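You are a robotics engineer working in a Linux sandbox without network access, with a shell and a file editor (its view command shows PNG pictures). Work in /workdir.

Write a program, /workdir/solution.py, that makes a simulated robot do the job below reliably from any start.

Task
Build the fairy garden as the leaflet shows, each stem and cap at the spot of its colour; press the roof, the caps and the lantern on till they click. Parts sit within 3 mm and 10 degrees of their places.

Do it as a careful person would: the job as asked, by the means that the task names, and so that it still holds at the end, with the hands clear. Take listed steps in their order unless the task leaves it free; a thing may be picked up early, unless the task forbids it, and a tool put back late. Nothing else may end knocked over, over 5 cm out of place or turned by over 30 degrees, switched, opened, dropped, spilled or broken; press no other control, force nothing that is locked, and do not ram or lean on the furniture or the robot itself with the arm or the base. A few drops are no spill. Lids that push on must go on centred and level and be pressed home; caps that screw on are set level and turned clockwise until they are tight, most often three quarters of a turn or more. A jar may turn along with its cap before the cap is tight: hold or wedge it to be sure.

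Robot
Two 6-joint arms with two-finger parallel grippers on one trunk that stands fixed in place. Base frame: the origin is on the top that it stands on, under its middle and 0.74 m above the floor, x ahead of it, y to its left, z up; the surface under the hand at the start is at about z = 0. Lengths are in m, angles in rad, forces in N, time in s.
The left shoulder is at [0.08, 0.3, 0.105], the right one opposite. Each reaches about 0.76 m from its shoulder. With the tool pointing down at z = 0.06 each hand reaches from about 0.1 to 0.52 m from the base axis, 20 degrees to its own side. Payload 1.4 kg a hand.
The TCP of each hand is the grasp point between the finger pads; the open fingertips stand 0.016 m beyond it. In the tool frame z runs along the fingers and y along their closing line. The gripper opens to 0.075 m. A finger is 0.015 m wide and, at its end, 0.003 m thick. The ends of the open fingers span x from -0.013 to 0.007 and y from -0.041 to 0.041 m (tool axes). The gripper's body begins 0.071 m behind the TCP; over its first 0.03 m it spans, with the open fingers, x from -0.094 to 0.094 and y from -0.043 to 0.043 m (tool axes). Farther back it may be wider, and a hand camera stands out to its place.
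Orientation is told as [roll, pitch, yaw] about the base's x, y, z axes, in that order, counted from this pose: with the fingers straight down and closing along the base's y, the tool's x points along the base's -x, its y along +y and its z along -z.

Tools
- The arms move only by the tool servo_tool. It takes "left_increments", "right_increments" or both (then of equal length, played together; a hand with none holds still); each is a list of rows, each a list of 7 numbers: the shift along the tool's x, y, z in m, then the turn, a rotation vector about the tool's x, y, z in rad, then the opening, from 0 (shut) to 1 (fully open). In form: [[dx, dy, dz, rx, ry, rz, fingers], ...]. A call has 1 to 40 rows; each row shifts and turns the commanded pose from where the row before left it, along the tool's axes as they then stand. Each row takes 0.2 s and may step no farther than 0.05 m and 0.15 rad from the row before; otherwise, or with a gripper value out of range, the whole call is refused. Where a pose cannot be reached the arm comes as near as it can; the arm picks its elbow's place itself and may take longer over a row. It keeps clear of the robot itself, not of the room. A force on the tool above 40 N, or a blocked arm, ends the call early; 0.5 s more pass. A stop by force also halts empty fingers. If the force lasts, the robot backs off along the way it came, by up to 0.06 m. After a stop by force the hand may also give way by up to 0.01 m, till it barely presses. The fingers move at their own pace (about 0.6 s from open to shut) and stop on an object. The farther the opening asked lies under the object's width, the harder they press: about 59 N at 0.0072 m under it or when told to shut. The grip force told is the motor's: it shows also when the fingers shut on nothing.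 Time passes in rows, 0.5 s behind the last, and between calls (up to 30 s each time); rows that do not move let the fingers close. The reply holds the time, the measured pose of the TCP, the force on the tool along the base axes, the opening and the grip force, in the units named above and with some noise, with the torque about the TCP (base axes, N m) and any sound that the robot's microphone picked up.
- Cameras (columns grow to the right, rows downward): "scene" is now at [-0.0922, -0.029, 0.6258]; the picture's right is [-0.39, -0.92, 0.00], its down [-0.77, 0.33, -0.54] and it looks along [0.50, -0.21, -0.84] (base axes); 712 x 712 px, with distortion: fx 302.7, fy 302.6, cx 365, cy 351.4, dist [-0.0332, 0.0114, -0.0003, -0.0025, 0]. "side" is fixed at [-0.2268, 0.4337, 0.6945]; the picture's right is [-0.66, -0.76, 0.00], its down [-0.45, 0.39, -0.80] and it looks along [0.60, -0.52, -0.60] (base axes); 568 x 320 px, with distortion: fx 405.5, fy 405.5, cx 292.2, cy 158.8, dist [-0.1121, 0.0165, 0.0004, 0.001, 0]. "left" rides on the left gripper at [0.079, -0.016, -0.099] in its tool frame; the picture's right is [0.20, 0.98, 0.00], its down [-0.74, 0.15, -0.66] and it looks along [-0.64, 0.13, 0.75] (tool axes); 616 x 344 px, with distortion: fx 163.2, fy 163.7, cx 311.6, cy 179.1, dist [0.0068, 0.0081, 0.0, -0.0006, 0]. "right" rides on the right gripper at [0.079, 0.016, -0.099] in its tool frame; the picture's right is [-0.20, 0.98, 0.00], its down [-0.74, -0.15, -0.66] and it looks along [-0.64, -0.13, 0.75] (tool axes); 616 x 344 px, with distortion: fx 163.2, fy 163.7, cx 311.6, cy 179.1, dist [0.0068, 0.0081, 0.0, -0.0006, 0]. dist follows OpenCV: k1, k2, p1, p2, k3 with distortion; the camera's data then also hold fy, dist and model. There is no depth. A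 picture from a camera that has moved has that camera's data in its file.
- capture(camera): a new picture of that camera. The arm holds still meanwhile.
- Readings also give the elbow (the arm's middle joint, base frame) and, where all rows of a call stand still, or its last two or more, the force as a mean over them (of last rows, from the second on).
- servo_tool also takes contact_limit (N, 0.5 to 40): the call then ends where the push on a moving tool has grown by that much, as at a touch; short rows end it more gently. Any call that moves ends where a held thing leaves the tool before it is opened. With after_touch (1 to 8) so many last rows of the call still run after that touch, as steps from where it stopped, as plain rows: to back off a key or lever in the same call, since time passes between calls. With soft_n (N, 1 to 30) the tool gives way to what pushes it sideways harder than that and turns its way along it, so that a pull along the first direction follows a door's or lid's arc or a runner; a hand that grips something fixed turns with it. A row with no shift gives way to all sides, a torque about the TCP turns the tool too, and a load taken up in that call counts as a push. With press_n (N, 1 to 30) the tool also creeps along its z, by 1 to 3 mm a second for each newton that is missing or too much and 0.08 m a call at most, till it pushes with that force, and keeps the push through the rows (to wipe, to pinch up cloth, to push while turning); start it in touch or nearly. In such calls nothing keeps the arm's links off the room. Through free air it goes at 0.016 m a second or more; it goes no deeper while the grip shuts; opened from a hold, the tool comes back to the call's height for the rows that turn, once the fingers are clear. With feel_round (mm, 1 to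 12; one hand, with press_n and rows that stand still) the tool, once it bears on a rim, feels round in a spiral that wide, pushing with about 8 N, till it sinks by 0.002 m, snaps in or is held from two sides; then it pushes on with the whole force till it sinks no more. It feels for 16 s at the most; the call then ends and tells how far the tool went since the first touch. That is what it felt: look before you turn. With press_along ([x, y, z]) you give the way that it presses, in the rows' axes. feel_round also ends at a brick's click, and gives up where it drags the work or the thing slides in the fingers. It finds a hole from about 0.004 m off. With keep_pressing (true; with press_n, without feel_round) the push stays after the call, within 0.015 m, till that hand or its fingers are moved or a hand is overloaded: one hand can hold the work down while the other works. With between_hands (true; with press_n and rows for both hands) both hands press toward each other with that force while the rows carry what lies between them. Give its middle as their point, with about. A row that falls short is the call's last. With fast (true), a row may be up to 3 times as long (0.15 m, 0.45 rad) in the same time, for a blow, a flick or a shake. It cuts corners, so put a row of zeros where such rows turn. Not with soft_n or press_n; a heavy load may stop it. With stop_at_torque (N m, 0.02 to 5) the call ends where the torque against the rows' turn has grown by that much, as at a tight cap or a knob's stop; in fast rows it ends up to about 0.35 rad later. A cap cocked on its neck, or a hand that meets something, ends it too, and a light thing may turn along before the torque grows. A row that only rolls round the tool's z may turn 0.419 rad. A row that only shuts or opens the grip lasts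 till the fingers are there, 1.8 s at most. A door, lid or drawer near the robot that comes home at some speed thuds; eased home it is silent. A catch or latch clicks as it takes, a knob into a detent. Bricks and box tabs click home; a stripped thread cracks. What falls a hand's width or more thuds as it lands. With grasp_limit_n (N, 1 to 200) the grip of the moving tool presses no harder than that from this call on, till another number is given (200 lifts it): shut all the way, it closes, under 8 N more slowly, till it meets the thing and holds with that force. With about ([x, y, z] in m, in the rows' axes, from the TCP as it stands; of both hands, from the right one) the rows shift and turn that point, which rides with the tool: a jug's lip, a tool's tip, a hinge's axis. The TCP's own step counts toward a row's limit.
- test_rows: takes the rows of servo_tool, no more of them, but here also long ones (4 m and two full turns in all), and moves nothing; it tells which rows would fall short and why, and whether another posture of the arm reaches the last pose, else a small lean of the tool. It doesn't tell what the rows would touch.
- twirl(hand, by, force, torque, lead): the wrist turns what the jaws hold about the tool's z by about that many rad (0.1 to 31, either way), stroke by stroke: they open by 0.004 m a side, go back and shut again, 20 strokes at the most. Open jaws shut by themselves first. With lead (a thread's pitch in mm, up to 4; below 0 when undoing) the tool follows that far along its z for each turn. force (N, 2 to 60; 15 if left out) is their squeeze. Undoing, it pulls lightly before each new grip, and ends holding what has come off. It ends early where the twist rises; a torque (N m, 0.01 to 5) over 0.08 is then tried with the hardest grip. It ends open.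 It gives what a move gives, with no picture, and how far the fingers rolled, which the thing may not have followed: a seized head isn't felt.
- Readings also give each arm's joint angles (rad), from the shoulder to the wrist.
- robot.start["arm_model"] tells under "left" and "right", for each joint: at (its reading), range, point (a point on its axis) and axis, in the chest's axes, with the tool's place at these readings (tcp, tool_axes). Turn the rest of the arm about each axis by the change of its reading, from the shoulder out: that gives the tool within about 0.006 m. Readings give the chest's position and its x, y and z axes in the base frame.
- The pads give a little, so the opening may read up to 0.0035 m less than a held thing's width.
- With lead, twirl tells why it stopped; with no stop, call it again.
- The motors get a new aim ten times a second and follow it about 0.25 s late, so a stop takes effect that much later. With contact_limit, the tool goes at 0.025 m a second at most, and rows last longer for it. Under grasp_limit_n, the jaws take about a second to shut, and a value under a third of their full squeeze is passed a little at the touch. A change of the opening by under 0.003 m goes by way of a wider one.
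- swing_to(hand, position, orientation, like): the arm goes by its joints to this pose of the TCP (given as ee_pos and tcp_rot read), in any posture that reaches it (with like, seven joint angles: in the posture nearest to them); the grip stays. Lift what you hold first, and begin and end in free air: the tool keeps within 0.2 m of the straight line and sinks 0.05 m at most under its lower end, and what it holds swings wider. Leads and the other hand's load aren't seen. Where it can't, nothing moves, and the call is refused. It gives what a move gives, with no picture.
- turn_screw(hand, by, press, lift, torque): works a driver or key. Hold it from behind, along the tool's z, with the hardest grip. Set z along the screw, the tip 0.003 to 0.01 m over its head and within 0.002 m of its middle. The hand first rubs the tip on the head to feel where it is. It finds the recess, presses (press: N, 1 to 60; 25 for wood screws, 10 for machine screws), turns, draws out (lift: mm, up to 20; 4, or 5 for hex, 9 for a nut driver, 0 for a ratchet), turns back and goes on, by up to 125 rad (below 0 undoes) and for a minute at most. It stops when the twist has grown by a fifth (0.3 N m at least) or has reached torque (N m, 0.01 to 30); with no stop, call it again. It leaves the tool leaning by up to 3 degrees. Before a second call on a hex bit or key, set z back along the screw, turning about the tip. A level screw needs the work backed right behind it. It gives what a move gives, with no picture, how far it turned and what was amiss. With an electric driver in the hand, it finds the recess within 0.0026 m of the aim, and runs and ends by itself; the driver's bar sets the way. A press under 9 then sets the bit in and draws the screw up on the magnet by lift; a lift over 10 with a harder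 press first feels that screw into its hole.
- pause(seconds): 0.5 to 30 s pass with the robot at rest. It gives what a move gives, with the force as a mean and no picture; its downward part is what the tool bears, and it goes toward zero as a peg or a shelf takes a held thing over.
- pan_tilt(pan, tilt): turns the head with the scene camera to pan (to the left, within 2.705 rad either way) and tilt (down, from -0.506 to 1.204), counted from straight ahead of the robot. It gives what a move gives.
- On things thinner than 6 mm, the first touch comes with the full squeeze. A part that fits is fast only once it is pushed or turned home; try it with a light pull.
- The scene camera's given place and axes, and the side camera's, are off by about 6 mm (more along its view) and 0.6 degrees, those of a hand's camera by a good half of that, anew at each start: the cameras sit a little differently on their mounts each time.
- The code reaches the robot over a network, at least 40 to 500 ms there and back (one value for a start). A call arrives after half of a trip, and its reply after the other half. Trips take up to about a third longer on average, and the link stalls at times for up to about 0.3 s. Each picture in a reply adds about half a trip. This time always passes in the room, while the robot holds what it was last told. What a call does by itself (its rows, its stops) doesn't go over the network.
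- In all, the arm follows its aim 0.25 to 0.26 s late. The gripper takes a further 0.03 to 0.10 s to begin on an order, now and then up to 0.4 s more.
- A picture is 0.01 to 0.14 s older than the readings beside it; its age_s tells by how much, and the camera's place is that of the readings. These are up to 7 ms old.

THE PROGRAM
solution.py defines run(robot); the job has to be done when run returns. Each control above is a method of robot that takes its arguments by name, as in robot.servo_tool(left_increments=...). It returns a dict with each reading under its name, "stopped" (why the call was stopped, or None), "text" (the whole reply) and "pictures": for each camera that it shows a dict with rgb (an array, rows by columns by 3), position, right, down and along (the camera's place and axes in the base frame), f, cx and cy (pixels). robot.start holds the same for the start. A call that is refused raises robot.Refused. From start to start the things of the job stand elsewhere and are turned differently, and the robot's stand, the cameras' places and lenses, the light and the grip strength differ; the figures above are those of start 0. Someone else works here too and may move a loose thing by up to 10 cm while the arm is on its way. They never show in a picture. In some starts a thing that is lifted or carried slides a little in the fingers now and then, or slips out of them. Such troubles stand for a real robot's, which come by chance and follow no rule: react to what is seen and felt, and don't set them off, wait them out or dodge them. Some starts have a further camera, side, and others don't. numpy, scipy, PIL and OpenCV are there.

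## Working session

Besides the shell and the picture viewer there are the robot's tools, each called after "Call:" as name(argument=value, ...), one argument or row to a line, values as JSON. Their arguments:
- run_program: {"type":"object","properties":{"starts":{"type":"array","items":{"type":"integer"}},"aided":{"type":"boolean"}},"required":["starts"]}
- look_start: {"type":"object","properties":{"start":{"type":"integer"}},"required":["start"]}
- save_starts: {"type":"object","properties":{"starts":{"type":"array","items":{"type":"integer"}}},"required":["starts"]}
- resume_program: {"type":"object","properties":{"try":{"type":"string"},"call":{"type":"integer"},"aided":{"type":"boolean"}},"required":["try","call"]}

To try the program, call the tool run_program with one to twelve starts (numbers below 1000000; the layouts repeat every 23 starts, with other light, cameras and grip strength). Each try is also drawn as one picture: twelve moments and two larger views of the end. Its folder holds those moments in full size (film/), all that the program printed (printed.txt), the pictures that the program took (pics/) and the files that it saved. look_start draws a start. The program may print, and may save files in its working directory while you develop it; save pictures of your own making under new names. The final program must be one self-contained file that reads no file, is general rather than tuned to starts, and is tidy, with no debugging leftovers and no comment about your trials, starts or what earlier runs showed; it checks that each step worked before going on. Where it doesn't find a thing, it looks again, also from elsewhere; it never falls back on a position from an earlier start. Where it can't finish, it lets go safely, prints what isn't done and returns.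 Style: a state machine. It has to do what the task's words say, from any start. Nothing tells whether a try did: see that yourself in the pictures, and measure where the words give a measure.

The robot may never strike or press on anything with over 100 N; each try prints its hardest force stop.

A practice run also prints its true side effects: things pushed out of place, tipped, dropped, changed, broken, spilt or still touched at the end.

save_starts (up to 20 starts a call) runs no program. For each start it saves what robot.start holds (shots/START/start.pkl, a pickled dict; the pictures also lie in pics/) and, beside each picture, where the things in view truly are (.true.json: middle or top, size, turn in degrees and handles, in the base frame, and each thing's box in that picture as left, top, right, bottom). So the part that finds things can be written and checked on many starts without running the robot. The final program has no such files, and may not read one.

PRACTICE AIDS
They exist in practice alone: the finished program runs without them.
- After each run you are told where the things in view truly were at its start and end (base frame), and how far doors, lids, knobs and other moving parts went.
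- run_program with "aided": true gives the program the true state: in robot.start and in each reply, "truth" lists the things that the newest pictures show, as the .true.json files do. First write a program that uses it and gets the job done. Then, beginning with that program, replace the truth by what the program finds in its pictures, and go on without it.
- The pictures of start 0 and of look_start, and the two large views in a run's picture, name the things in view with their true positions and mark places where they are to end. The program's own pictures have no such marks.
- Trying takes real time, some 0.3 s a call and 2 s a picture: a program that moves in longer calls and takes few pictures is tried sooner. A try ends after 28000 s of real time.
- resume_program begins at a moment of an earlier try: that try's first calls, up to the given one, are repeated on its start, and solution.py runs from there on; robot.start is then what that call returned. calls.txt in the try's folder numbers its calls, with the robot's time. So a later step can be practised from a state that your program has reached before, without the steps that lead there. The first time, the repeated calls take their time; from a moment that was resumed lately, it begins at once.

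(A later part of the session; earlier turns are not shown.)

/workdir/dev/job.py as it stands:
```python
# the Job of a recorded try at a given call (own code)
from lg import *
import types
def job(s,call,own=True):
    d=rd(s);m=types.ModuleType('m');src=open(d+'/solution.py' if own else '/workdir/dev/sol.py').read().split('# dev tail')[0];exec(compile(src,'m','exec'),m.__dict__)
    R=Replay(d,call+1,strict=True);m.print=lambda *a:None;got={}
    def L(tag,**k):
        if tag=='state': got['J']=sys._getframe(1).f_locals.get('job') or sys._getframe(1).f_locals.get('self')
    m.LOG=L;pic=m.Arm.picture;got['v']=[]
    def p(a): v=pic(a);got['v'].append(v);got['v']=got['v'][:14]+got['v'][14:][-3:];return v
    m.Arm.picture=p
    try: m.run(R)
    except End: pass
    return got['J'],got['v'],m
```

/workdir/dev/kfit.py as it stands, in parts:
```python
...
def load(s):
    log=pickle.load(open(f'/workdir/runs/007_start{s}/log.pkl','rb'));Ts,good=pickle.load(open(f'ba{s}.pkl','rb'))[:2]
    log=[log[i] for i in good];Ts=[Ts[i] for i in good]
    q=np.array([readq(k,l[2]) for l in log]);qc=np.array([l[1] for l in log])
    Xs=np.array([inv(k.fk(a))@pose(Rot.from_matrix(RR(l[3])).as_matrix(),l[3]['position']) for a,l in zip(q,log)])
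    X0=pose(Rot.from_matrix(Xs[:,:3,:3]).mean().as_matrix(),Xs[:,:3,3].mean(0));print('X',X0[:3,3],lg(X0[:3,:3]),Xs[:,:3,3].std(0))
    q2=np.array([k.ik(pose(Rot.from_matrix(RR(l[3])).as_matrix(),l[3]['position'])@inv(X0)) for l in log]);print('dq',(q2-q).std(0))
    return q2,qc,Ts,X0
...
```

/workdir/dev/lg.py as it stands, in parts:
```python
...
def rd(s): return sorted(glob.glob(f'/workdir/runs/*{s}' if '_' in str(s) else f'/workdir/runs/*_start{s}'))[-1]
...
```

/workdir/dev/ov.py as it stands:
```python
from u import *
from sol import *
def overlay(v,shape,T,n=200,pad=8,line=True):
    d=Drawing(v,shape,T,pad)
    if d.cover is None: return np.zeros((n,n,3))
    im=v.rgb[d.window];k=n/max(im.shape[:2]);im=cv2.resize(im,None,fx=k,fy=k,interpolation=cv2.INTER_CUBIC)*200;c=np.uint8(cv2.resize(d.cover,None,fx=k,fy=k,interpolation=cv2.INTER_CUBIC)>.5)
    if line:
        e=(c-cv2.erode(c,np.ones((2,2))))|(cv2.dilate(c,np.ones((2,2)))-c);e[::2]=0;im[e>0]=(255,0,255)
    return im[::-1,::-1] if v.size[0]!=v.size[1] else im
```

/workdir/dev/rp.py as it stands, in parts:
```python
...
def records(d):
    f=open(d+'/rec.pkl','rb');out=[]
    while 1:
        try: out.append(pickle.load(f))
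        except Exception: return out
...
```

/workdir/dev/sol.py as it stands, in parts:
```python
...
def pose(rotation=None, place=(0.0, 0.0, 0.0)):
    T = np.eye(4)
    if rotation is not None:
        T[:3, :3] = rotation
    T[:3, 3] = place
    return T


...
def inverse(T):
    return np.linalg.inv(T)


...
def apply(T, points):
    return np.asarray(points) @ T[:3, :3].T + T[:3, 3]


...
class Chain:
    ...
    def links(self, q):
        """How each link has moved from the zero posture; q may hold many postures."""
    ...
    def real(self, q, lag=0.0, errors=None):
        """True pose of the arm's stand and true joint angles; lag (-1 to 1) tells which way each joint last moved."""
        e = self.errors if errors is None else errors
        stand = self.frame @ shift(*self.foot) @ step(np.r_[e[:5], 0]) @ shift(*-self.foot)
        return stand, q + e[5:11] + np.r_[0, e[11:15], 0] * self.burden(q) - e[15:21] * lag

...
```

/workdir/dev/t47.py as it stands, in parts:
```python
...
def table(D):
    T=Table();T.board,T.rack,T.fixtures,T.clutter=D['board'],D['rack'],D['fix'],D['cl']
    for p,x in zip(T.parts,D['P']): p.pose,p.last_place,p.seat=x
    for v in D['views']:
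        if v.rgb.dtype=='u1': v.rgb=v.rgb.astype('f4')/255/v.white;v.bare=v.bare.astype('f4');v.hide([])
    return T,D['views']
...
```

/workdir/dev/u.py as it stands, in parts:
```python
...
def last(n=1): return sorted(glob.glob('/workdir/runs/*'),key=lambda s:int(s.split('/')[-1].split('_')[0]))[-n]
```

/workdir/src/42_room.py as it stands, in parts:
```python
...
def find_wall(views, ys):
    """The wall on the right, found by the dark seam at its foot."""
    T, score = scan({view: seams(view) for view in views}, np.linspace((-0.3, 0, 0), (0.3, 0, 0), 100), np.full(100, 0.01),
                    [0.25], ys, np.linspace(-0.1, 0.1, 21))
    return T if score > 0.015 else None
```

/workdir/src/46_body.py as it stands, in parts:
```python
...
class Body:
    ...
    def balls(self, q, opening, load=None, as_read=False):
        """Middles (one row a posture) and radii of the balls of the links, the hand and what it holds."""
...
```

View /workdir/dev/a.png

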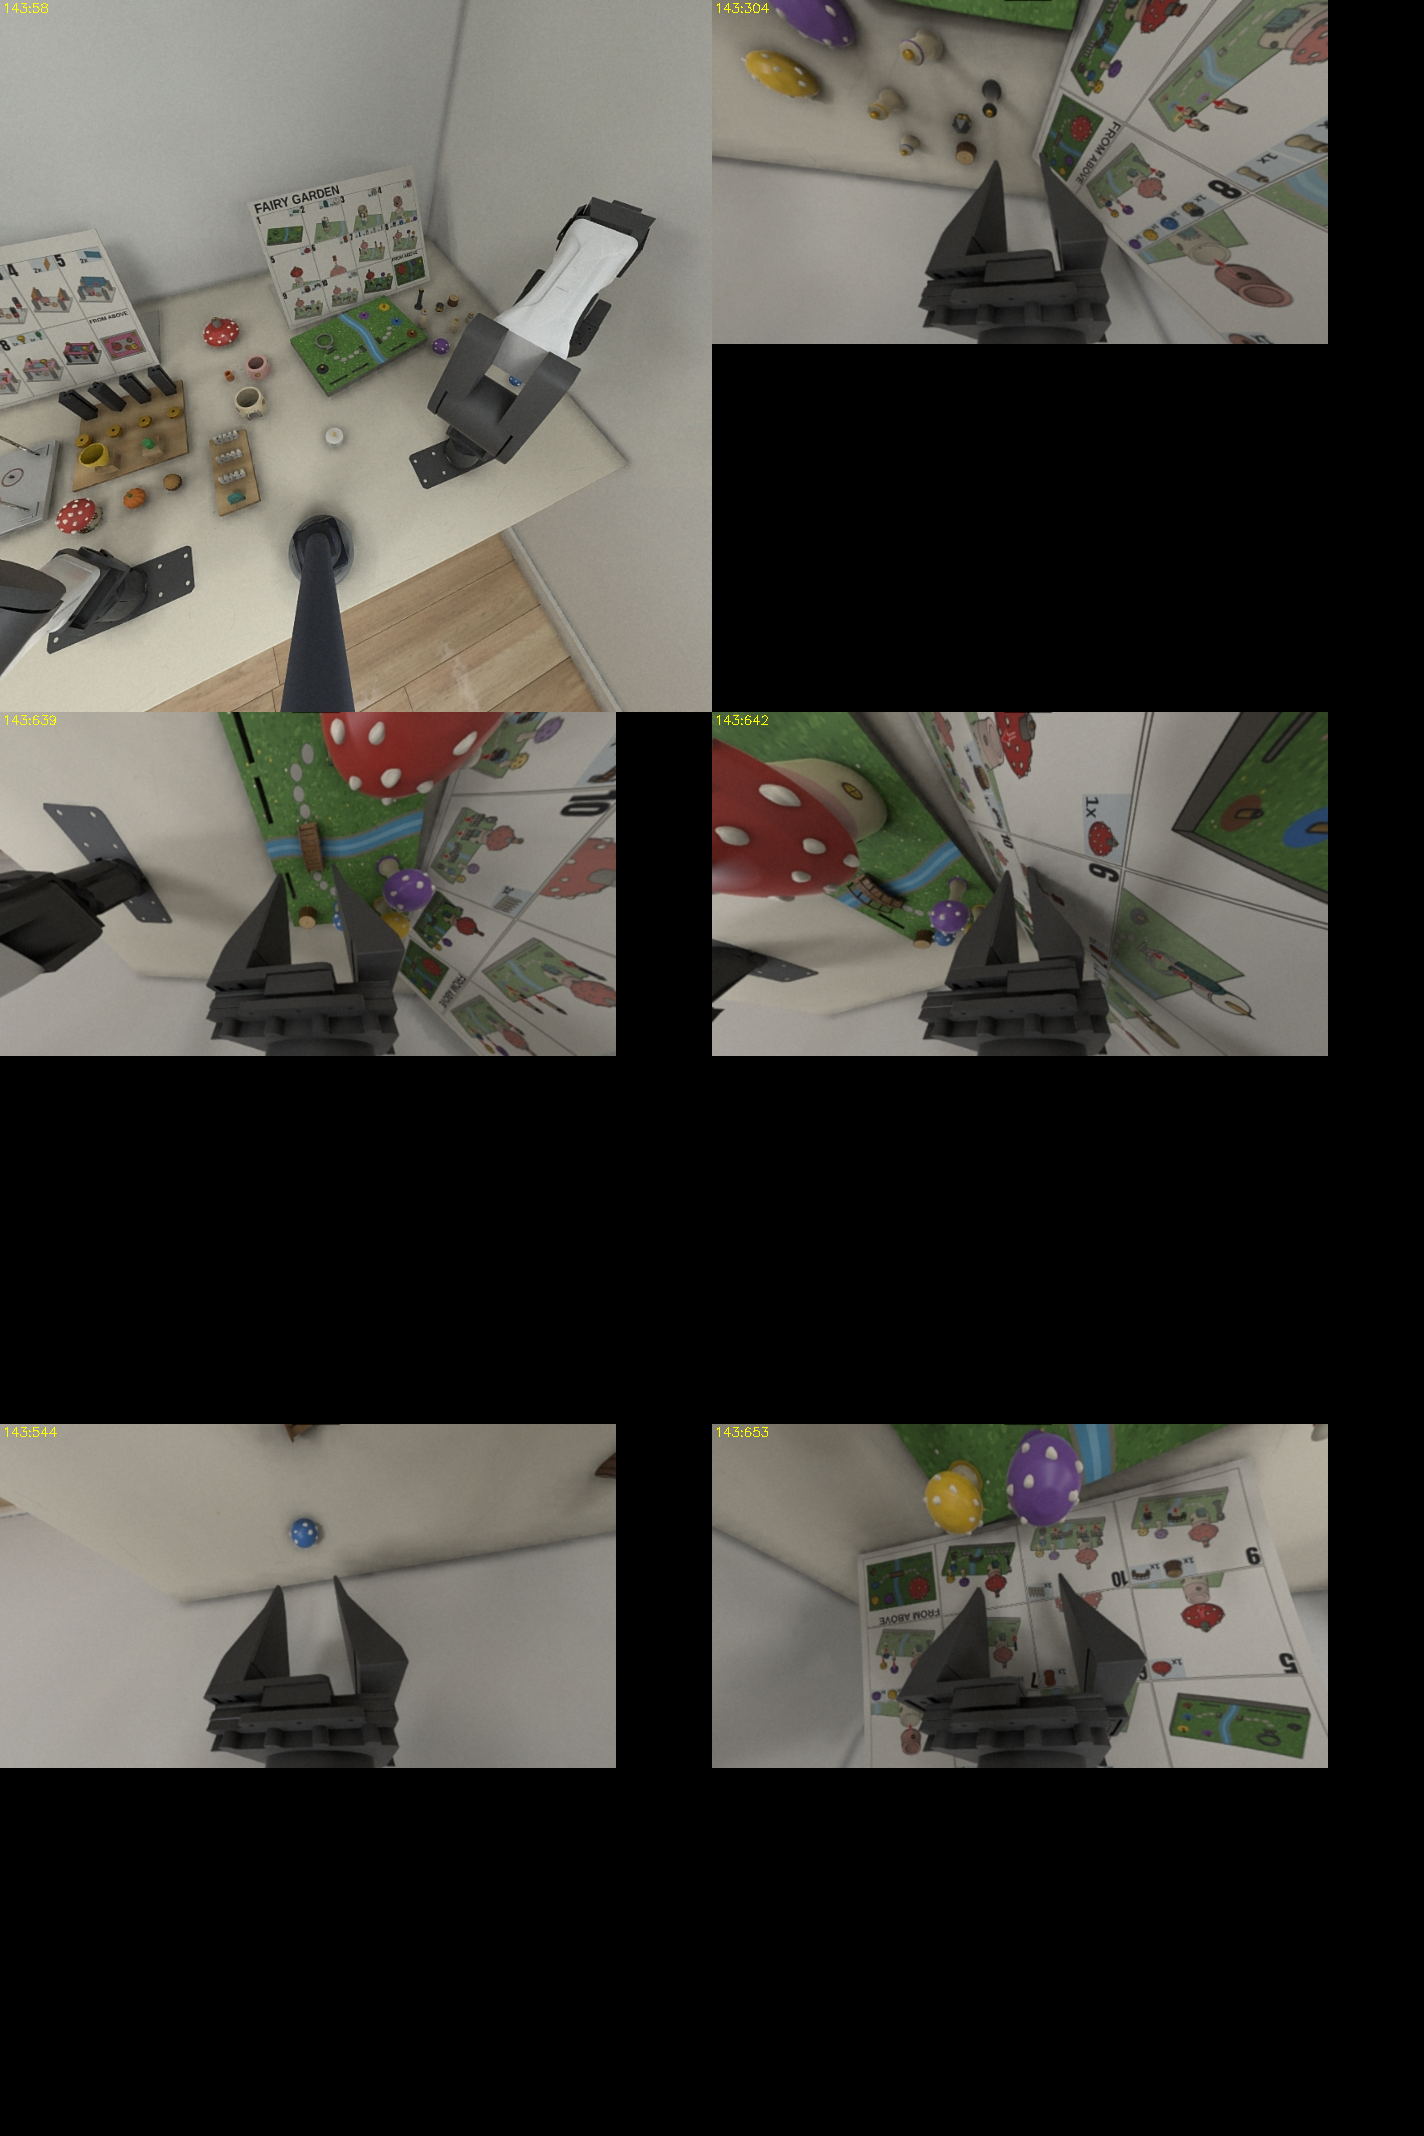

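```bash
cd /workdir/dev && cat ../src/42_room.py ../src/46_body.py; cat > t67.py <<'EOF'
from job import *
J,V,m=job(143,544)
print(J.table.board[:3,3],{k:s.pose[:3,3] for k,s in J.table.fixtures.items()})
print(m.find_wall(V[:14],np.arange(-.7,-.5,.001))[:3,3], m.find_wall(V[-1:],np.arange(-.7,-.5,.001))[:3,3])
a=J.arm
for q in ([-1.1,-0.24,2.31,0.79,1.7,0.45],[-1.11,-0.2,2.4,0.66,1.7,0.45]):
    c,r=a.body.balls(np.array(q),.045);y=c[0][:,1]-r;o=np.argsort(y)[:3];print(o,y[o],c[0][o],r[o])
EOF
export OMP_NUM_THREADS=1 OPENBLAS_NUM_THREADS=1; python t67.py
```

```text
# ---------------------------------------------------------------- the room

class Solid:
    """An obstacle: a box that stands on the pose T, swollen sideways by `radius`."""

    def __init__(self, T, half_x, half_y, radius, top, bottom=0.0):
        self.pose = T @ shift(z=(top + bottom) / 2)
        self.back = inverse(self.pose)
        self.half, self.radius = np.array([half_x, half_y, (top - bottom) / 2]), radius
        self.extent = abs(T[:3, :3]) @ (self.half + [radius, radius, 0])

    def distance(self, points):
        x, y, z = np.moveaxis(abs(apply(self.back, points)) - self.half, -1, 0)
        side = np.hypot(np.maximum(x, 0), np.maximum(y, 0)) + np.minimum(np.maximum(x, y), 0) - self.radius
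        return np.hypot(np.maximum(side, 0), np.maximum(z, 0)) + np.minimum(np.maximum(side, z), 0)


def distances(points, solids, reach):
    """How far each point lies from the nearest solid, up to `reach` (one value a column)."""
    result = np.tile(reach, (len(points), 1))
    low, high = points.min(0) - reach[:, None], points.max(0) + reach[:, None]
    for solid in solids:
        near = ((low < solid.pose[:3, 3] + solid.extent) & (high > solid.pose[:3, 3] - solid.extent)).all(1)
        if near.any():
            result[:, near] = np.minimum(result[:, near], solid.distance(points[:, near]))
    return result


ROBOT_BODY = [Solid(shift(), 0, 0, 0.025, 0.7), Solid(shift(), 0, 0, 0.055, 0.05)] + [
    Solid(shift(0.06, y), 0.036, 0.1, 0, 0.02) for y in (-0.3, 0.3)]
KEPT_CLEAR = [Solid(shift(), 0, 0, 0.038, 0.7), Solid(shift(), 0, 0, 0.06, 0.06)] + [
    Solid(shift(0.06, y), 0.024, 0.098, 0.014, 0.059) for y in (-0.3, 0.3)]
POST = [np.c_[0.03 * circle(16), z + np.arange(16) % 2 * 0.05] for z in np.arange(0, 0.3, 0.04)]

LEAFLET_LEAN = pose(rot([0, -1.1, 0]))
LEAFLET_LAWNS = np.array([(220, 152), (202, 45), (198, -58), (194, -160), (118, -50), (118, -150),
                          (35, 154), (34, 52), (40, -50), (44, -150)])


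def scan(images, points, weights, xs, ys, yaws):
    """The pose on the table at which the weighted points gather the most from the views' images, and that sum."""
    places = np.stack(np.meshgrid(xs, ys, 0.0), -1).reshape(-1, 1, 3)
    scores = np.sum([[sample(image, view.project(places + apply(flat(0, 0, yaw), points))) @ weights for yaw in yaws]
                     for view, image in images.items()], 0)
    turn, place = np.unravel_index(scores.argmax(), scores.shape)
    return flat(*places[place, 0, :2], yaws[turn]), scores.max()


def find_leaflet(view, board):
    """The leaning leaflet behind the garden base, found by the lawns that are drawn on it."""
    offsets = np.array([(0, -25), (0, 5), (0, 25), (0, -51), (0, 51), (40, 0)])
    points = apply(LEAFLET_LEAN, np.pad((LEAFLET_LAWNS[:, None] + offsets).reshape(-1, 2), ((0, 0), (0, 1))) * MM)
    weights = np.tile([1, 1, 1, -0.5, -0.5, -2], len(LEAFLET_LAWNS)) / 30
    image = blur(lawn_share(view.rgb), 2) * view.free
    T, span = shift(board[0, 3] + 0.27, board[1, 3]), np.linspace(-1, 1, 25)
    for reach in (0.18, 0.03):
        T, score = scan({view: image}, points, weights, T[0, 3] + span * reach, T[1, 3] + span * reach,
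                        yaw_of(T) + span[::2] * 2 * reach)
    return T if score > 0.05 else None


def seams(view):
    """How much darker than its surroundings each pixel is."""
    light = np.log(view.rgb.mean(2) + 0.02)
    darker = np.clip(cv2.medianBlur(np.uint8(np.clip(light * 80 + 200, 0, 255)), 15) / 80 - 2.5 - light, -0.03, 0.1)
    return np.float32(darker * cv2.erode(view.free * (light > -1.0), np.ones((5, 5))))


def find_wall(views, ys):
    """The wall on the right, found by the dark seam at its foot."""
    T, score = scan({view: seams(view) for view in views}, np.linspace((-0.3, 0, 0), (0.3, 0, 0), 100), np.full(100, 0.01),
                    [0.25], ys, np.linspace(-0.1, 0.1, 21))
    return T if score > 0.015 else None


# ---------------------------------------------------------------- the arm's body

FULL_OPENING = 0.075
FINGERTIPS = np.array([(-6, 0, 16), (6, 0, 16)]) * MM
PAD = np.array([-0.001, 0, 0.01])

# Sections of a finger, from root to tip: z, least and most x, and the inner and outer face's y.
FINGER = np.array([(-68, -90, 8, 3, 22), (-53, -60, 8, 2, 21.5), (-38, -46, 7.5, 1, 14.8), (-15, -32, 7, 0, 5.8),
                   (0, -20, 6.5, 0, 3.6), (13, -8, 6, 0, 1.8), (15.5, -4.5, 4.5, 0, 1.3)])

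# Balls that fill the links at the zero posture: link, x, z and radius.
LINK_BALLS = [(1, 80, z, 36) for z in (190, 235, 280, 325)] + [(2, 80, 375, 58), (2, 140, 425, 42)] + [
    (2, x, 429, 33) for x in (190, 235, 280)] + [(2, 325, 429, 42), (3, 360, 470, 34), (3, 399, 482, 36)]


def hand_shape(opening):
    """The fingers and the gripper's body, which hide a part of the hand camera's view."""
    faces = slab([-82, -40, -5], -101, -66, -43, 43, "finger") + slab([-76, -13], -135, -101, -31, 31, "finger")
    for side in (-1, 1):
        cuts = [np.array([(x, side * (opening / 2 / MM + y), z) for x, y in
                          ((back, inner), (front, inner), (front, outer), (back, outer))])[::side]
                for z, back, front, inner, outer in [(-76, -80, 8, 0, 22), *FINGER]]
        faces += [(np.array([a[i - 1], a[i], b[i], b[i - 1]]), "finger") for a, b in zip(cuts, cuts[1:]) for i in range(4)]
    return Shape(faces)


def hand_balls(opening, sign):
    """Balls (x, y, z, radius) that fill the hand and the room it needs, in the tool's frame."""
    balls = []
    for z in (14, 7, 0, -8, -16, -25, -35, -45, -58):
        back, front, inner, outer = (np.interp(z, FINGER[:, 0], column) for column in FINGER[:, 1:].T)
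        radius = max(outer - inner, 3) / 2
        balls += [(x, side * (opening / 2 / MM + inner + radius), z, radius + 2) for side in (-1, 1)
                  for x in np.linspace(back + radius, front - radius, int((front - back) / (8 + radius)) + 2)]
    balls += [(x, y, -79, 16) for x in range(-84, 1, 21) for y in (-33, -11, 11, 33)]
    balls += [(-44, 0, -110, 39), (-44, 0, -150, 39)]
    balls += [(-91, side * (opening / 2 / MM + 15), -61, 11) for side in (-1, 1)]
    balls += [(86 - 2 * a + 7.4 * b, sign * (17 + 9.8 * a + 1.5 * b), -108 + 6.6 * b, 20) for a in (-1, 1) for b in (-1, 1)]
    return np.array(balls) * MM


class Body:
    """Where the parts of an arm are, and ways for it between obstacles."""

    LIFTS = np.array([(-0.12, 0, 0), (-0.3, 0, 0), (-0.3, 0.15, 0.1), (-0.15, -0.2, 0.15), (-0.6, 0.1, 0.1),
                      (-0.7, 0.5, 0.1), (0, -0.45, 0.1), (-0.45, -0.3, 0.2)])

    def __init__(self, chain):
        self.chain = chain
        self.random = np.random.default_rng(0)

    def balls(self, q, opening, load=None, as_read=False):
        """Middles (one row a posture) and radii of the balls of the links, the hand and what it holds."""
        q = np.reshape(q, (-1, 6))
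        stand, true = (np.eye(4), q) if as_read else self.chain.real(q)
        links = self.chain.links(true)
        hand = hand_balls(opening, self.chain.sign)
        hand = hand if load is None else np.r_[hand, load]
        middles = [carry(stand @ links[link], np.array([[x * MM, self.chain.foot[1], z * MM]])) for link, x, z, _ in LINK_BALLS]
        middles.append(carry(stand @ links[-1] @ self.chain.tool, hand[:, :3]))
        return np.concatenate(middles, 1), np.r_[[(ball[3] + 6) * MM for ball in LINK_BALLS], hand[:, 3]]

    def own_room(self, q, opening):
        """The gap that is left in each posture before the robot stops the hand to keep it off itself."""
        middles, radii = self.balls(np.nan_to_num(q), opening, as_read=True)
        radii[-6:] -= 0.011
        hand, upper = middles[:, len(LINK_BALLS):], unit(middles[:, 1:2] - middles[:, :1])
        offsets = hand - middles[:, :1] + 0.085 * upper
        along = np.clip((offsets * upper).sum(2, keepdims=True), 0, 0.215)
        other = Solid(shift(*self.chain.foot * [1, -1, 1]), 0, 0, 0.066, 0.16)
        gaps = np.minimum.reduce([norm(offsets) - 0.052, norm(offsets - along * upper) - 0.038,
                                  distances(hand, KEPT_CLEAR + [other], radii[len(LINK_BALLS):] + 0.03)])
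        return (gaps - radii[len(LINK_BALLS):]).min(1).reshape(np.shape(q)[:-1])

    def room(self, q, solids, opening, load=None, enough=0.03):
        """The least gap round the arm in each posture; -1 where the joints can't get there."""
        shape, q = np.shape(q)[:-1], np.reshape(q, (-1, 6))
        gaps = np.full(len(q), -1.0)
        valid = np.flatnonzero(self.chain.margin(q) > 0.025)
        for first in range(0, len(valid), 60):
            some = valid[first:first + 60]
            middles, radii = self.balls(q[some], opening, load)
            middles += UP * 0.004
            gap = np.minimum(distances(middles, solids, radii + enough), middles[..., 2]) - radii
            gaps[some] = np.minimum(gap.min(1), self.own_room(q[some], opening))
        return gaps.reshape(shape)

    def route(self, start, goal, solids, opening, load=None, wanted=0.012):
        """Postures that lead from start to goal by straight ways in joint space, or None."""
        lifts = np.pad(self.LIFTS, ((0, 0), (1, 2)))
        nodes = np.r_[[start, goal], start + lifts, goal + lifts, (start + goal) / 2 + lifts]
        nodes = np.r_[nodes, self.random.choice(nodes, 40) + self.random.normal(0, [0.3, 0.2, 0.2, 0.2, 0.3, 0.6], (40, 6))]
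        nodes[2:] = np.clip(nodes[2:], self.chain.low + 0.06, self.chain.high - 0.06)
        nodes[0] = np.clip(start, self.chain.low + 0.03, self.chain.high - 0.03)
        gaps = self.room(nodes, solids, opening, load, wanted)
        nodes = nodes[(np.arange(len(nodes)) < 2) | (gaps > 0.8 * wanted)]
        lengths = norm((nodes[:, None] - nodes) * [0.35, 0.35, 0.3, 0.2, 0.17, 0.12])
        costs, tried = lengths + 0.03, set()
        for _ in range(60):
            total, before = dijkstra(costs, indices=0, return_predecessors=True)
            way = [1]
            while way[0]:
                way.insert(0, before[way[0]])
            new = [edge for edge in zip(way, way[1:]) if edge not in tried]
            if not new:
                return list(nodes[way[1:]]) if total[1] < 100 else None
            for a, b in new:
                shares = np.linspace(0, 1, int(lengths[a, b] / 0.012) + 2)
                need = np.minimum.reduce([wanted + 0 * shares, gaps[0] + 0.2 * shares * lengths[a, b] + (a != 0),
                                          gaps[1] + 0.2 * (1 - shares) * lengths[a, b] + (b != 1)])
                gap = self.room(nodes[a] + shares[:, None] * (nodes[b] - nodes[a]), solids, opening, load, wanted)
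                blocked = (gap < np.minimum(need - 0.003, 0.25 * wanted)).any()
                costs[a, b] += 100 * (max((need - gap).max() - 0.001, 0) + blocked)
                tried.add((a, b))
        return None
[ 0.3934 -0.2178  0.    ] {'far left': array([0.6145, 0.4766, 0.0438]), 'wall': array([ 0.25  , -0.7978,  0.5   ]), 'leaflet': array([ 0.6931, -0.2844,  0.0451])}
[ 0.25  -0.598  0.   ] [ 0.25  -0.601  0.   ]
[118 119  11] [-0.5842 -0.5834 -0.583 ] [[ 0.1223 -0.5732  0.1373]
 [ 0.1972 -0.5724  0.1378]
 [ 0.1813 -0.541   0.238 ]] [0.011 0.011 0.042]
[118 119  11] [-0.5846 -0.5846 -0.584 ] [[ 0.1197 -0.5736  0.1085]
 [ 0.1947 -0.5736  0.109 ]
 [ 0.1791 -0.542   0.2093]] [0.011 0.011 0.042]
```

```bash
cd /workdir/dev && cat ../src/20_chain.py | head -75; python - <<'EOF'
from lg import *
import re
for d in sorted(glob.glob('/workdir/runs/01[2-9]*')):
    try: R=records(d)
    except: continue
    for n,nm,kw,r in R:
        m=re.search(r'the (right|left) [a-z ]+ (leant|touched|hit|bumped)[^\n]*',r.get('text',''))
        if m and '017' not in d: print(d[-12:],n,m.group(0)[:90],np.round(np.delete(r[m.group(1)+'_joint angles'],2),2),r[m.group(1)+'_ee_pos'])
print([r['text'] for n,nm,kw,r in records(rd(143)) if n==549][0][:900])
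EOF
```

```text
# ---------------------------------------------------------------- arm kinematics

class Chain:
    """The links of one arm as the motors read them, and how the real arm departs from that."""

    ZERO = np.array([0, 0, np.pi / 2, 0, np.pi / 2, 0])
    STIFFNESS = np.array([80, 80, 80, 10, 10, 10])
    # Expected size of each error: foot shift and tilt, joint zeros, sag, play, camera mount.
    SPREAD = np.r_[0.02, 0.02, 0.005, [0.02] * 2, 0.01, 0.015, 0.015, [0.03] * 3,
                   0.002, 0.002, 0.008, 0.008, [0.001] * 6, [0.005] * 3, [0.01] * 3]
    USUAL = np.r_[np.zeros(15), [0.0013] * 6, np.zeros(6)]

    def __init__(self, side, ranges):
        self.sign = sign = 1 if side == "right" else -1
        y = -0.3 * sign
        self.points = np.array([[0.06, y, 0.064], [0.08, y, 0.105], [0.08, y, 0.369],
                                [0.325, y, 0.429], [0.399, y, 0.429], [0.399, y, 0.429]])
        self.axes = np.array([[0, 0, sign], [0, 1, 0], [0, 1, 0], [0, 1, 0],
                              [0, 0, -sign], [sign, 0, 0]], float)
        self.tool = pose(np.array([[0, 0, 1], [0, 1, 0], [-1, 0, 0]]), [0.5652, y, 0.385])
        self.foot = self.points[0] * [1, 1, 0]
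        self.low, self.high = np.delete(np.array(ranges), 2, axis=0).T
        self.skews = [np.cross(np.eye(3), axis) for axis in self.axes]
        self.errors = self.USUAL.copy()
        self.mount, self.frame = np.eye(4), np.eye(4)

    def links(self, q):
        """How each link has moved from the zero posture; q may hold many postures."""
        q = np.asarray(q) - self.ZERO
        T, links = np.eye(4), []
        for i, (K, point) in enumerate(zip(self.skews, self.points)):
            angle = q[..., i, None, None]
            R = np.eye(3) + np.sin(angle) * K + (1 - np.cos(angle)) * (K @ K)
            joint = np.zeros(q.shape[:-1] + (4, 4))
            joint[..., :3, :3], joint[..., :3, 3], joint[..., 3, 3] = R, point - R @ point, 1
            T = T @ joint
            links.append(T)
        return links

    def forward(self, q):
        return self.links(q)[-1] @ self.tool

    def joints(self, q):
        """Place and axis of each joint, and the tool's pose."""
        links = self.links(q)
        places = np.stack([T[..., :3, :3] @ p + T[..., :3, 3] for T, p in zip(links, self.points)], -2)
        axes = np.stack([T[..., :3, :3] @ a for T, a in zip(links, self.axes)], -2)
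        return places, axes, links[-1] @ self.tool

    def jacobian(self, q, point=(0.0, 0.0, 0.0)):
        """Motion of a point of the tool, and the tool's turn, for each joint (base axes)."""
        places, axes, T = self.joints(q)
        return np.vstack([np.cross(axes, apply(T, point) - places).T, axes.T])

    def backward(self, T):
        """Joint angles for poses as read; NaN beyond the arm's length."""
        R = T[..., :3, :3]
        x, y, z = np.moveaxis(T[..., :3, 3] - R @ [0.044, 0, 0.1662] - self.foot, -1, 0)
        swing = np.arctan2(y, x)
        cos, sin = np.cos(swing)[..., None], np.sin(swing)[..., None]
        ahead, across = cos * R[..., 0, :] + sin * R[..., 1, :], cos * R[..., 1, :] - sin * R[..., 0, :]
        pitch, aside = np.arctan2(-R[..., 2, 2], ahead[..., 2]), np.arcsin(np.clip(across[..., 2], -1, 1))
        out, up = np.hypot(x, y) - 0.02 - 0.074 * np.cos(pitch), z - 0.105 + 0.074 * np.sin(pitch)
        upper, fore = 0.264, np.hypot(0.245, 0.06)
        cosine = (out ** 2 + up ** 2 - upper ** 2 - fore ** 2) / (2 * upper * fore)
        bend = np.arccos(np.where(abs(cosine) < 0.98, cosine, np.nan))
        shoulder = np.arctan2(out, up) - np.arctan2(fore * np.sin(bend), upper + fore * cosine)
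        elbow = bend + np.arctan2(0.06, 0.245)
        return np.stack([self.sign * swing, shoulder, elbow, pitch - shoulder - elbow + np.pi / 2,
                         np.pi / 2 - self.sign * aside, self.sign * np.arctan2(across[..., 0], across[..., 1])], -1)

    def margin(self, q):
        """Angle left to the nearest joint stop, or to the arm's full stretch."""
        stretch = 0.5 * (0.98 - np.cos(q[..., 2] - np.arctan2(0.06, 0.245)))
        return np.nan_to_num(np.minimum(np.minimum(q - self.low, self.high - q).min(-1), stretch), nan=-1.0)
/014_start19 1243 the right forearm leant on something, up to 8 N [-1.01  0.27  1.85  0.49  1.22 -0.53] [0.315, -0.6354, 0.0598]
/014_start19 1244 the right forearm leant on something, up to 21 N [-1.    0.29  1.89  0.37  1.22 -0.53] [0.3235, -0.6471, 0.0507]
/014_start92 1875 the right forearm leant on something, up to 11 N [ 1.42  0.6   0.82  1.1   1.5  -0.21] [0.134, 0.2032, 0.198]
/014_start92 1877 the left upper arm leant on something, up to 8 N [-1.   -0.5   1.94  1.35  1.57 -0.  ] [0.1505, 0.4424, 0.1863]
016_start119 556 the right forearm leant on something, up to 7 N [-0.82  0.54  1.38  1.16  1.46 -1.4 ] [0.3235, -0.6182, 0.0577]
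016_start119 557 the right forearm leant on something, up to 4 N [-0.82  0.54  1.39  1.16  1.46 -1.41] [0.3223, -0.6175, 0.056]
016_start119 558 the right forearm leant on something, up to 8 N [-0.82  0.56  1.46  1.06  1.46 -1.41] [0.3236, -0.6184, 0.0293]
016_start119 561 the right forearm leant on something, up to 4 N [-0.82  0.57  1.47  1.07  1.45 -1.41] [0.3224, -0.6159, 0.0275]
016_start119 562 the right forearm leant on something, up to 4 N [-0.82  0.57  1.47  1.06  1.45 -1.41] [0.3236, -0.6176, 0.0271]
016_start119 565 the right forearm leant on something, up to 5 N [-0.81  0.54  1.21  1.35  1.45 -1.41] [0.3256, -0.6144, 0.1033]
019_start143 545 the right forearm leant on something, up to 13 N [-1.1  -0.24  2.31  0.79  1.7   0.45] [0.1621, -0.5083, 0.0544]
019_start143 546 the right forearm leant on something, up to 8 N [-1.1  -0.23  2.34  0.78  1.7   0.45] [0.1579, -0.4993, 0.0451]
019_start143 549 the right forearm leant on something, up to 11 N [-1.11 -0.2   2.4   0.66  1.7   0.45] [0.1588, -0.5058, 0.0243]
019_start143 551 the right forearm leant on something, up to 7 N [-1.1  -0.27  2.15  0.99  1.7   0.45] [0.1601, -0.5059, 0.0995]
019_start143 560 the right forearm leant on something, up to 10 N [-0.94 -0.09  2.02  1.23  1.57 -1.19] [0.1606, -0.5074, 0.098]
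019_start148 481 the right forearm leant on something, up to 9 N [-0.86  0.51  1.29  1.4   1.54 -1.41] [0.278, -0.615, 0.0977]
clock: 982.8
left_ee_pos: [0.15, 0.4411, 0.1868]
left_tcp_rot: [0.002, -0.347, 0.996]
left_contact_force: [0.2, 0.1, 0.2]
left_moment: [-0.02, -0.01, 0.02]
left_opening: 0.0751
left_grasp_force: 0.1
left_joint angles: [-1.0, -0.504, 0.0, 1.944, 1.356, 1.571, -0.003]
left_elbow: [0.0019, 0.2089, 0.3359]
right_ee_pos: [0.1588, -0.5058, 0.0243]
right_tcp_rot: [0.003, -0.301, -1.578]
right_contact_force: [0.3, 0.1, -1.1]
right_moment: [-0.07, -0.03, -0.01]
right_opening: 0.0447
right_grasp_force: 0.0
right_joint angles: [-1.112, -0.195, 0.0, 2.4, 0.665, 1.702, 0.449]
right_elbow: [0.046, -0.2721, 0.364]
right joints allow a turn about the tool's z of: [1.571, -2.793]
the right forearm leant on something, up to 11 N
chest position: [0.0001, -0.0, 0.1051]
chest axes: [[1.0, 0.0, 0.0], [0.0, 1.0, 0.0], [0.0, 0.0, 1.0]]
head pan, tilt: [-0.387, 0.901]
stops so far: 1
stopped in row 6 (right hand
```

```bash
cd /workdir/dev && cat > t68.py <<'EOF'
from job import *
import sol
rows=[]
for d in sorted(glob.glob('/workdir/runs/01[89]*'))+[rd('016_start119')]:
    s=d.split('/')[-1]
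    if '140' in s: continue
    J,V,m=job(s,45);ch=J.arms[0].chain
    W=sol.find_wall(V[:14],J.table.board[1,3]-np.arange(.2,.6,.002))
    if W is None: continue
    for n,nm,kw,r in records(d):
        if 'right_joint angles' not in r: continue
        q=np.delete(r['right_joint angles'],2);st,tq=ch.real(q[None]);L=[(st@l)[0] for l in ch.links(tq)]
        c,rad=J.arms[0].body.balls(q,r['right_opening']);g=apply(inverse(W),c[0])[:12,1]-rad[:12]
        nrm=-W[:3,1];wc=apply(inverse(W)@L[3],[.399,-.3,.429])[1];w4=apply(inverse(W)@L[2],[.325,-.3,.429])[1]
        if g.min()<.035: rows.append((s,n,'forearm leant' in r['text'],g.min()*1000,g.argmin(),wc*1000,(nrm@L[3][:3,:3]).round(2),w4*1000,(nrm@L[2][:3,:3]).round(2)))
pickle.dump(rows,open('t68.pkl','wb'))
EOF
export OMP_NUM_THREADS=1 OPENBLAS_NUM_THREADS=1; python t68.py; python - <<'EOF'
import pickle
rows=pickle.load(open('/workdir/dev/t68.pkl','rb'));last=None
for r in rows:
    if r[2] or r[3]<24 and (last is None or last[0]!=r[0] or abs(last[3]-r[3])>1.5 or last[2]):
        print(r[0],r[1],'HIT' if r[2] else '   ','gap %.0f ball %d wc %.0f'%r[3:6],r[6],'w4 %.0f'%r[7],r[8]);last=r
EOF
```

```text
018_start127 534     gap 18 ball 11 wc 104 [-0.   -0.56  0.83] w4 104 [ 0.79 -0.56  0.25]
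018_start127 537     gap 16 ball 11 wc 102 [-0.01 -0.55  0.84] w4 101 [ 0.73 -0.55  0.41]
018_start128 426     gap 23 ball 11 wc 104 [ 0.44 -0.52  0.73] w4 136 [ 0.78 -0.52  0.33]
018_start128 542     gap 17 ball 11 wc 103 [-0.02 -0.56  0.83] w4 102 [ 0.83 -0.56  0.08]
018_start128 549     gap 19 ball 11 wc 105 [-0.02 -0.55  0.83] w4 104 [ 0.77 -0.55  0.33]
018_start128 553     gap 17 ball 11 wc 103 [-0.   -0.56  0.83] w4 103 [ 0.77 -0.56  0.32]
018_start129 323     gap 22 ball 11 wc 95 [ 0.17 -0.8   0.58] w4 107 [ 0.57 -0.8   0.18]
018_start129 489     gap 20 ball 11 wc 98 [-0.07 -0.74  0.67] w4 93 [ 0.61 -0.74  0.29]
018_start129 491     gap 18 ball 11 wc 96 [-0.07 -0.74  0.67] w4 91 [ 0.53 -0.74  0.41]
018_start129 493     gap 20 ball 11 wc 97 [-0.07 -0.74  0.66] w4 92 [ 0.49 -0.74  0.46]
018_start131 425     gap 17 ball 11 wc 102 [ 0.23 -0.56  0.8 ] w4 119 [ 0.78 -0.56  0.27]
018_start131 429     gap 19 ball 11 wc 103 [ 0.24 -0.56  0.79] w4 121 [ 0.67 -0.56  0.49]
018_start133 540     gap 22 ball 11 wc 115 [-0.   -0.33  0.95] w4 115 [ 0.93 -0.33  0.16]
018_start134 332     gap 11 ball 11 wc 92 [-0.01 -0.68  0.73] w4 91 [ 0.72 -0.68  0.11]
018_start134 335     gap 13 ball 11 wc 94 [-0.01 -0.68  0.73] w4 93 [ 0.68 -0.68  0.27]
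018_start134 411     gap 21 ball 11 wc 106 [ 0.35 -0.47  0.81] w4 133 [ 0.83 -0.47  0.31]
018_start134 425     gap 17 ball 11 wc 101 [-0.02 -0.6   0.8 ] w4 100 [ 0.76 -0.6   0.24]
018_start135 328     gap 23 ball 11 wc 98 [ 0.29 -0.73  0.62] w4 119 [ 0.67 -0.73  0.14]
018_start135 448     gap 18 ball 11 wc 104 [ 0.37 -0.41  0.84] w4 131 [ 0.85 -0.41  0.32]
018_start135 450     gap 14 ball 11 wc 101 [ 0.36 -0.41  0.84] w4 127 [ 0.77 -0.41  0.49]
018_start135 451     gap 12 ball 11 wc 99 [ 0.37 -0.4   0.84] w4 126 [ 0.72 -0.4   0.56]
018_start135 521     gap 21 ball 11 wc 109 [-0.13 -0.46  0.88] w4 100 [ 0.84 -0.46  0.28]
018_start135 524     gap 22 ball 11 wc 111 [-0.12 -0.45  0.88] w4 102 [ 0.73 -0.45  0.51]
018_start135 530     gap 21 ball 11 wc 109 [-0.14 -0.46  0.88] w4 99 [ 0.84 -0.46  0.28]
018_start136 481     gap 11 ball 11 wc 78 [ 0.14 -0.87  0.47] w4 88 [ 0.48 -0.87  0.08]
018_start136 483     gap 15 ball 11 wc 82 [ 0.13 -0.88  0.46] w4 92 [ 0.45 -0.88  0.17]
018_start136 484     gap 17 ball 11 wc 83 [ 0.13 -0.88  0.46] w4 93 [ 0.44 -0.88  0.17]
018_start136 494     gap 15 ball 11 wc 82 [ 0.13 -0.88  0.46] w4 91 [ 0.47 -0.88  0.08]
019_start138 349     gap 14 ball 11 wc 82 [ 0.22 -0.84  0.49] w4 99 [ 0.52 -0.84  0.14]
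019_start138 459     gap 16 ball 11 wc 96 [-0.04 -0.71  0.7 ] w4 93 [ 0.65 -0.71  0.28]
019_start138 495     gap 20 ball 11 wc 85 [ 0.19 -0.89  0.42] w4 99 [ 0.45 -0.89  0.08]
019_start141 511     gap 15 ball 11 wc 74 [-0.   -0.94  0.33] w4 74 [ 0.32 -0.94  0.09]
019_start141 513     gap 16 ball 11 wc 76 [-0.01 -0.94  0.33] w4 75 [ 0.29 -0.94  0.15]
019_start141 515     gap 15 ball 11 wc 74 [-0.01 -0.94  0.33] w4 74 [ 0.28 -0.94  0.18]
019_start141 519     gap 13 ball 11 wc 73 [-0.01 -0.94  0.33] w4 72 [ 0.32 -0.94  0.1 ]
019_start141 671     gap 11 ball 11 wc 74 [-0.1  -0.91  0.39] w4 67 [ 0.32 -0.91  0.25]
019_start141 697     gap 13 ball 11 wc 71 [ 0.04 -0.95  0.3 ] w4 74 [ 0.3  -0.95  0.06]
019_start141 699     gap 16 ball 11 wc 74 [ 0.04 -0.95  0.29] w4 77 [ 0.27 -0.95  0.12]
019_start142 389     gap 20 ball 11 wc 97 [ 0.09 -0.75  0.66] w4 103 [ 0.66 -0.75  0.07]
019_start142 391     gap 17 ball 11 wc 94 [ 0.09 -0.74  0.66] w4 101 [ 0.63 -0.74  0.21]
019_start142 486     gap 15 ball 11 wc 94 [-0.03 -0.7   0.71] w4 92 [ 0.7  -0.7   0.15]
019_start142 489     gap 16 ball 11 wc 96 [-0.03 -0.7   0.72] w4 94 [ 0.62 -0.7   0.35]
019_start142 554     gap 20 ball 11 wc 110 [-0.14 -0.41  0.9 ] w4 99 [ 0.78 -0.41  0.47]
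019_start143 427     gap 18 ball 11 wc 90 [ 0.17 -0.81  0.56] w4 102 [ 0.56 -0.81  0.17]
019_start143 429     gap 22 ball 11 wc 93 [ 0.16 -0.82  0.55] w4 105 [ 0.5  -0.82  0.27]
019_start143 543     gap 12 ball 11 wc 99 [ 0.22 -0.47  0.86] w4 115 [ 0.84 -0.47  0.28]
019_start143 545 HIT gap 11 ball 11 wc 99 [ 0.25 -0.46  0.85] w4 117 [ 0.78 -0.46  0.43]
019_start143 546 HIT gap 15 ball 11 wc 103 [ 0.22 -0.46  0.86] w4 119 [ 0.76 -0.46  0.45]
019_start143 547     gap 15 ball 11 wc 103 [ 0.22 -0.46  0.86] w4 119 [ 0.76 -0.46  0.45]
019_start143 548     gap 12 ball 11 wc 100 [ 0.25 -0.45  0.86] w4 118 [ 0.77 -0.45  0.46]
019_start143 549 HIT gap 12 ball 11 wc 99 [ 0.24 -0.45  0.86] w4 117 [ 0.72 -0.45  0.53]
019_start143 550     gap 12 ball 11 wc 99 [ 0.24 -0.45  0.86] w4 117 [ 0.72 -0.45  0.53]
019_start143 551 HIT gap 12 ball 11 wc 100 [ 0.24 -0.46  0.86] w4 118 [ 0.85 -0.46  0.27]
019_start143 552     gap 13 ball 11 wc 98 [-0.01 -0.59  0.81] w4 97 [ 0.76 -0.59  0.28]
019_start143 560 HIT gap 15 ball 11 wc 99 [-0.01 -0.6   0.8 ] w4 98 [ 0.75 -0.6   0.29]
019_start144 417     gap 24 ball 11 wc 81 [ 0.   -0.96  0.29] w4 81 [ 0.28 -0.96  0.07]
019_start144 526     gap 8 ball 11 wc 65 [ 0.04 -0.96  0.29] w4 68 [ 0.29 -0.96  0.02]
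019_start144 528     gap 14 ball 11 wc 71 [ 0.03 -0.96  0.28] w4 73 [ 0.26 -0.96  0.09]
019_start144 530     gap 12 ball 11 wc 69 [ 0.04 -0.96  0.28] w4 71 [ 0.26 -0.96  0.1 ]
019_start144 572     gap 17 ball 11 wc 94 [-0.03 -0.75  0.65] w4 91 [ 0.64 -0.75  0.15]
019_start144 575     gap 18 ball 11 wc 95 [-0.04 -0.75  0.65] w4 92 [ 0.59 -0.75  0.28]
019_start146 441     gap 21 ball 11 wc 100 [-0.06 -0.71  0.7 ] w4 96 [ 0.66 -0.71  0.25]
019_start146 471     gap 17 ball 11 wc 90 [ 0.05 -0.81  0.59] w4 94 [ 0.59 -0.81  0.04]
019_start146 475     gap 14 ball 11 wc 88 [ 0.04 -0.8   0.6 ] w4 91 [ 0.55 -0.8   0.23]
019_start146 480     gap 16 ball 11 wc 90 [ 0.05 -0.8   0.59] w4 94 [ 0.59 -0.8   0.04]
019_start148 472     gap 18 ball 11 wc 101 [-0.01 -0.65  0.76] w4 100 [ 0.74 -0.65  0.17]
019_start148 474     gap 15 ball 11 wc 98 [-0.01 -0.64  0.76] w4 97 [ 0.69 -0.64  0.32]
019_start148 481 HIT gap 17 ball 11 wc 99 [-0.01 -0.65  0.76] w4 98 [ 0.74 -0.65  0.17]
016_start119 328     gap 19 ball 11 wc 96 [ 0.09 -0.75  0.66] w4 103 [ 0.66 -0.75  0.08]
016_start119 556 HIT gap 13 ball 11 wc 93 [ 0.01 -0.68  0.73] w4 94 [ 0.68 -0.68  0.27]
016_start119 557 HIT gap 13 ball 11 wc 94 [ 0.01 -0.68  0.73] w4 95 [ 0.68 -0.68  0.28]
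016_start119 558 HIT gap 13 ball 11 wc 94 [ 0.01 -0.68  0.73] w4 95 [ 0.65 -0.68  0.34]
016_start119 559     gap 13 ball 11 wc 94 [ 0.01 -0.68  0.73] w4 95 [ 0.65 -0.68  0.34]
016_start119 561 HIT gap 14 ball 11 wc 95 [ 0.   -0.68  0.73] w4 95 [ 0.64 -0.68  0.35]
016_start119 562 HIT gap 14 ball 11 wc 94 [ 0.01 -0.68  0.73] w4 95 [ 0.64 -0.68  0.35]
016_start119 563     gap 14 ball 11 wc 95 [ 0.01 -0.68  0.73] w4 96 [ 0.64 -0.68  0.34]
016_start119 565 HIT gap 15 ball 11 wc 95 [ 0.01 -0.69  0.73] w4 96 [ 0.71 -0.69  0.15]
016_start119 584     gap 21 ball 11 wc 111 [-0.14 -0.41  0.9 ] w4 100 [ 0.85 -0.41  0.31]
016_start119 589     gap 18 ball 11 wc 108 [-0.14 -0.41  0.9 ] w4 98 [ 0.73 -0.41  0.56]
```

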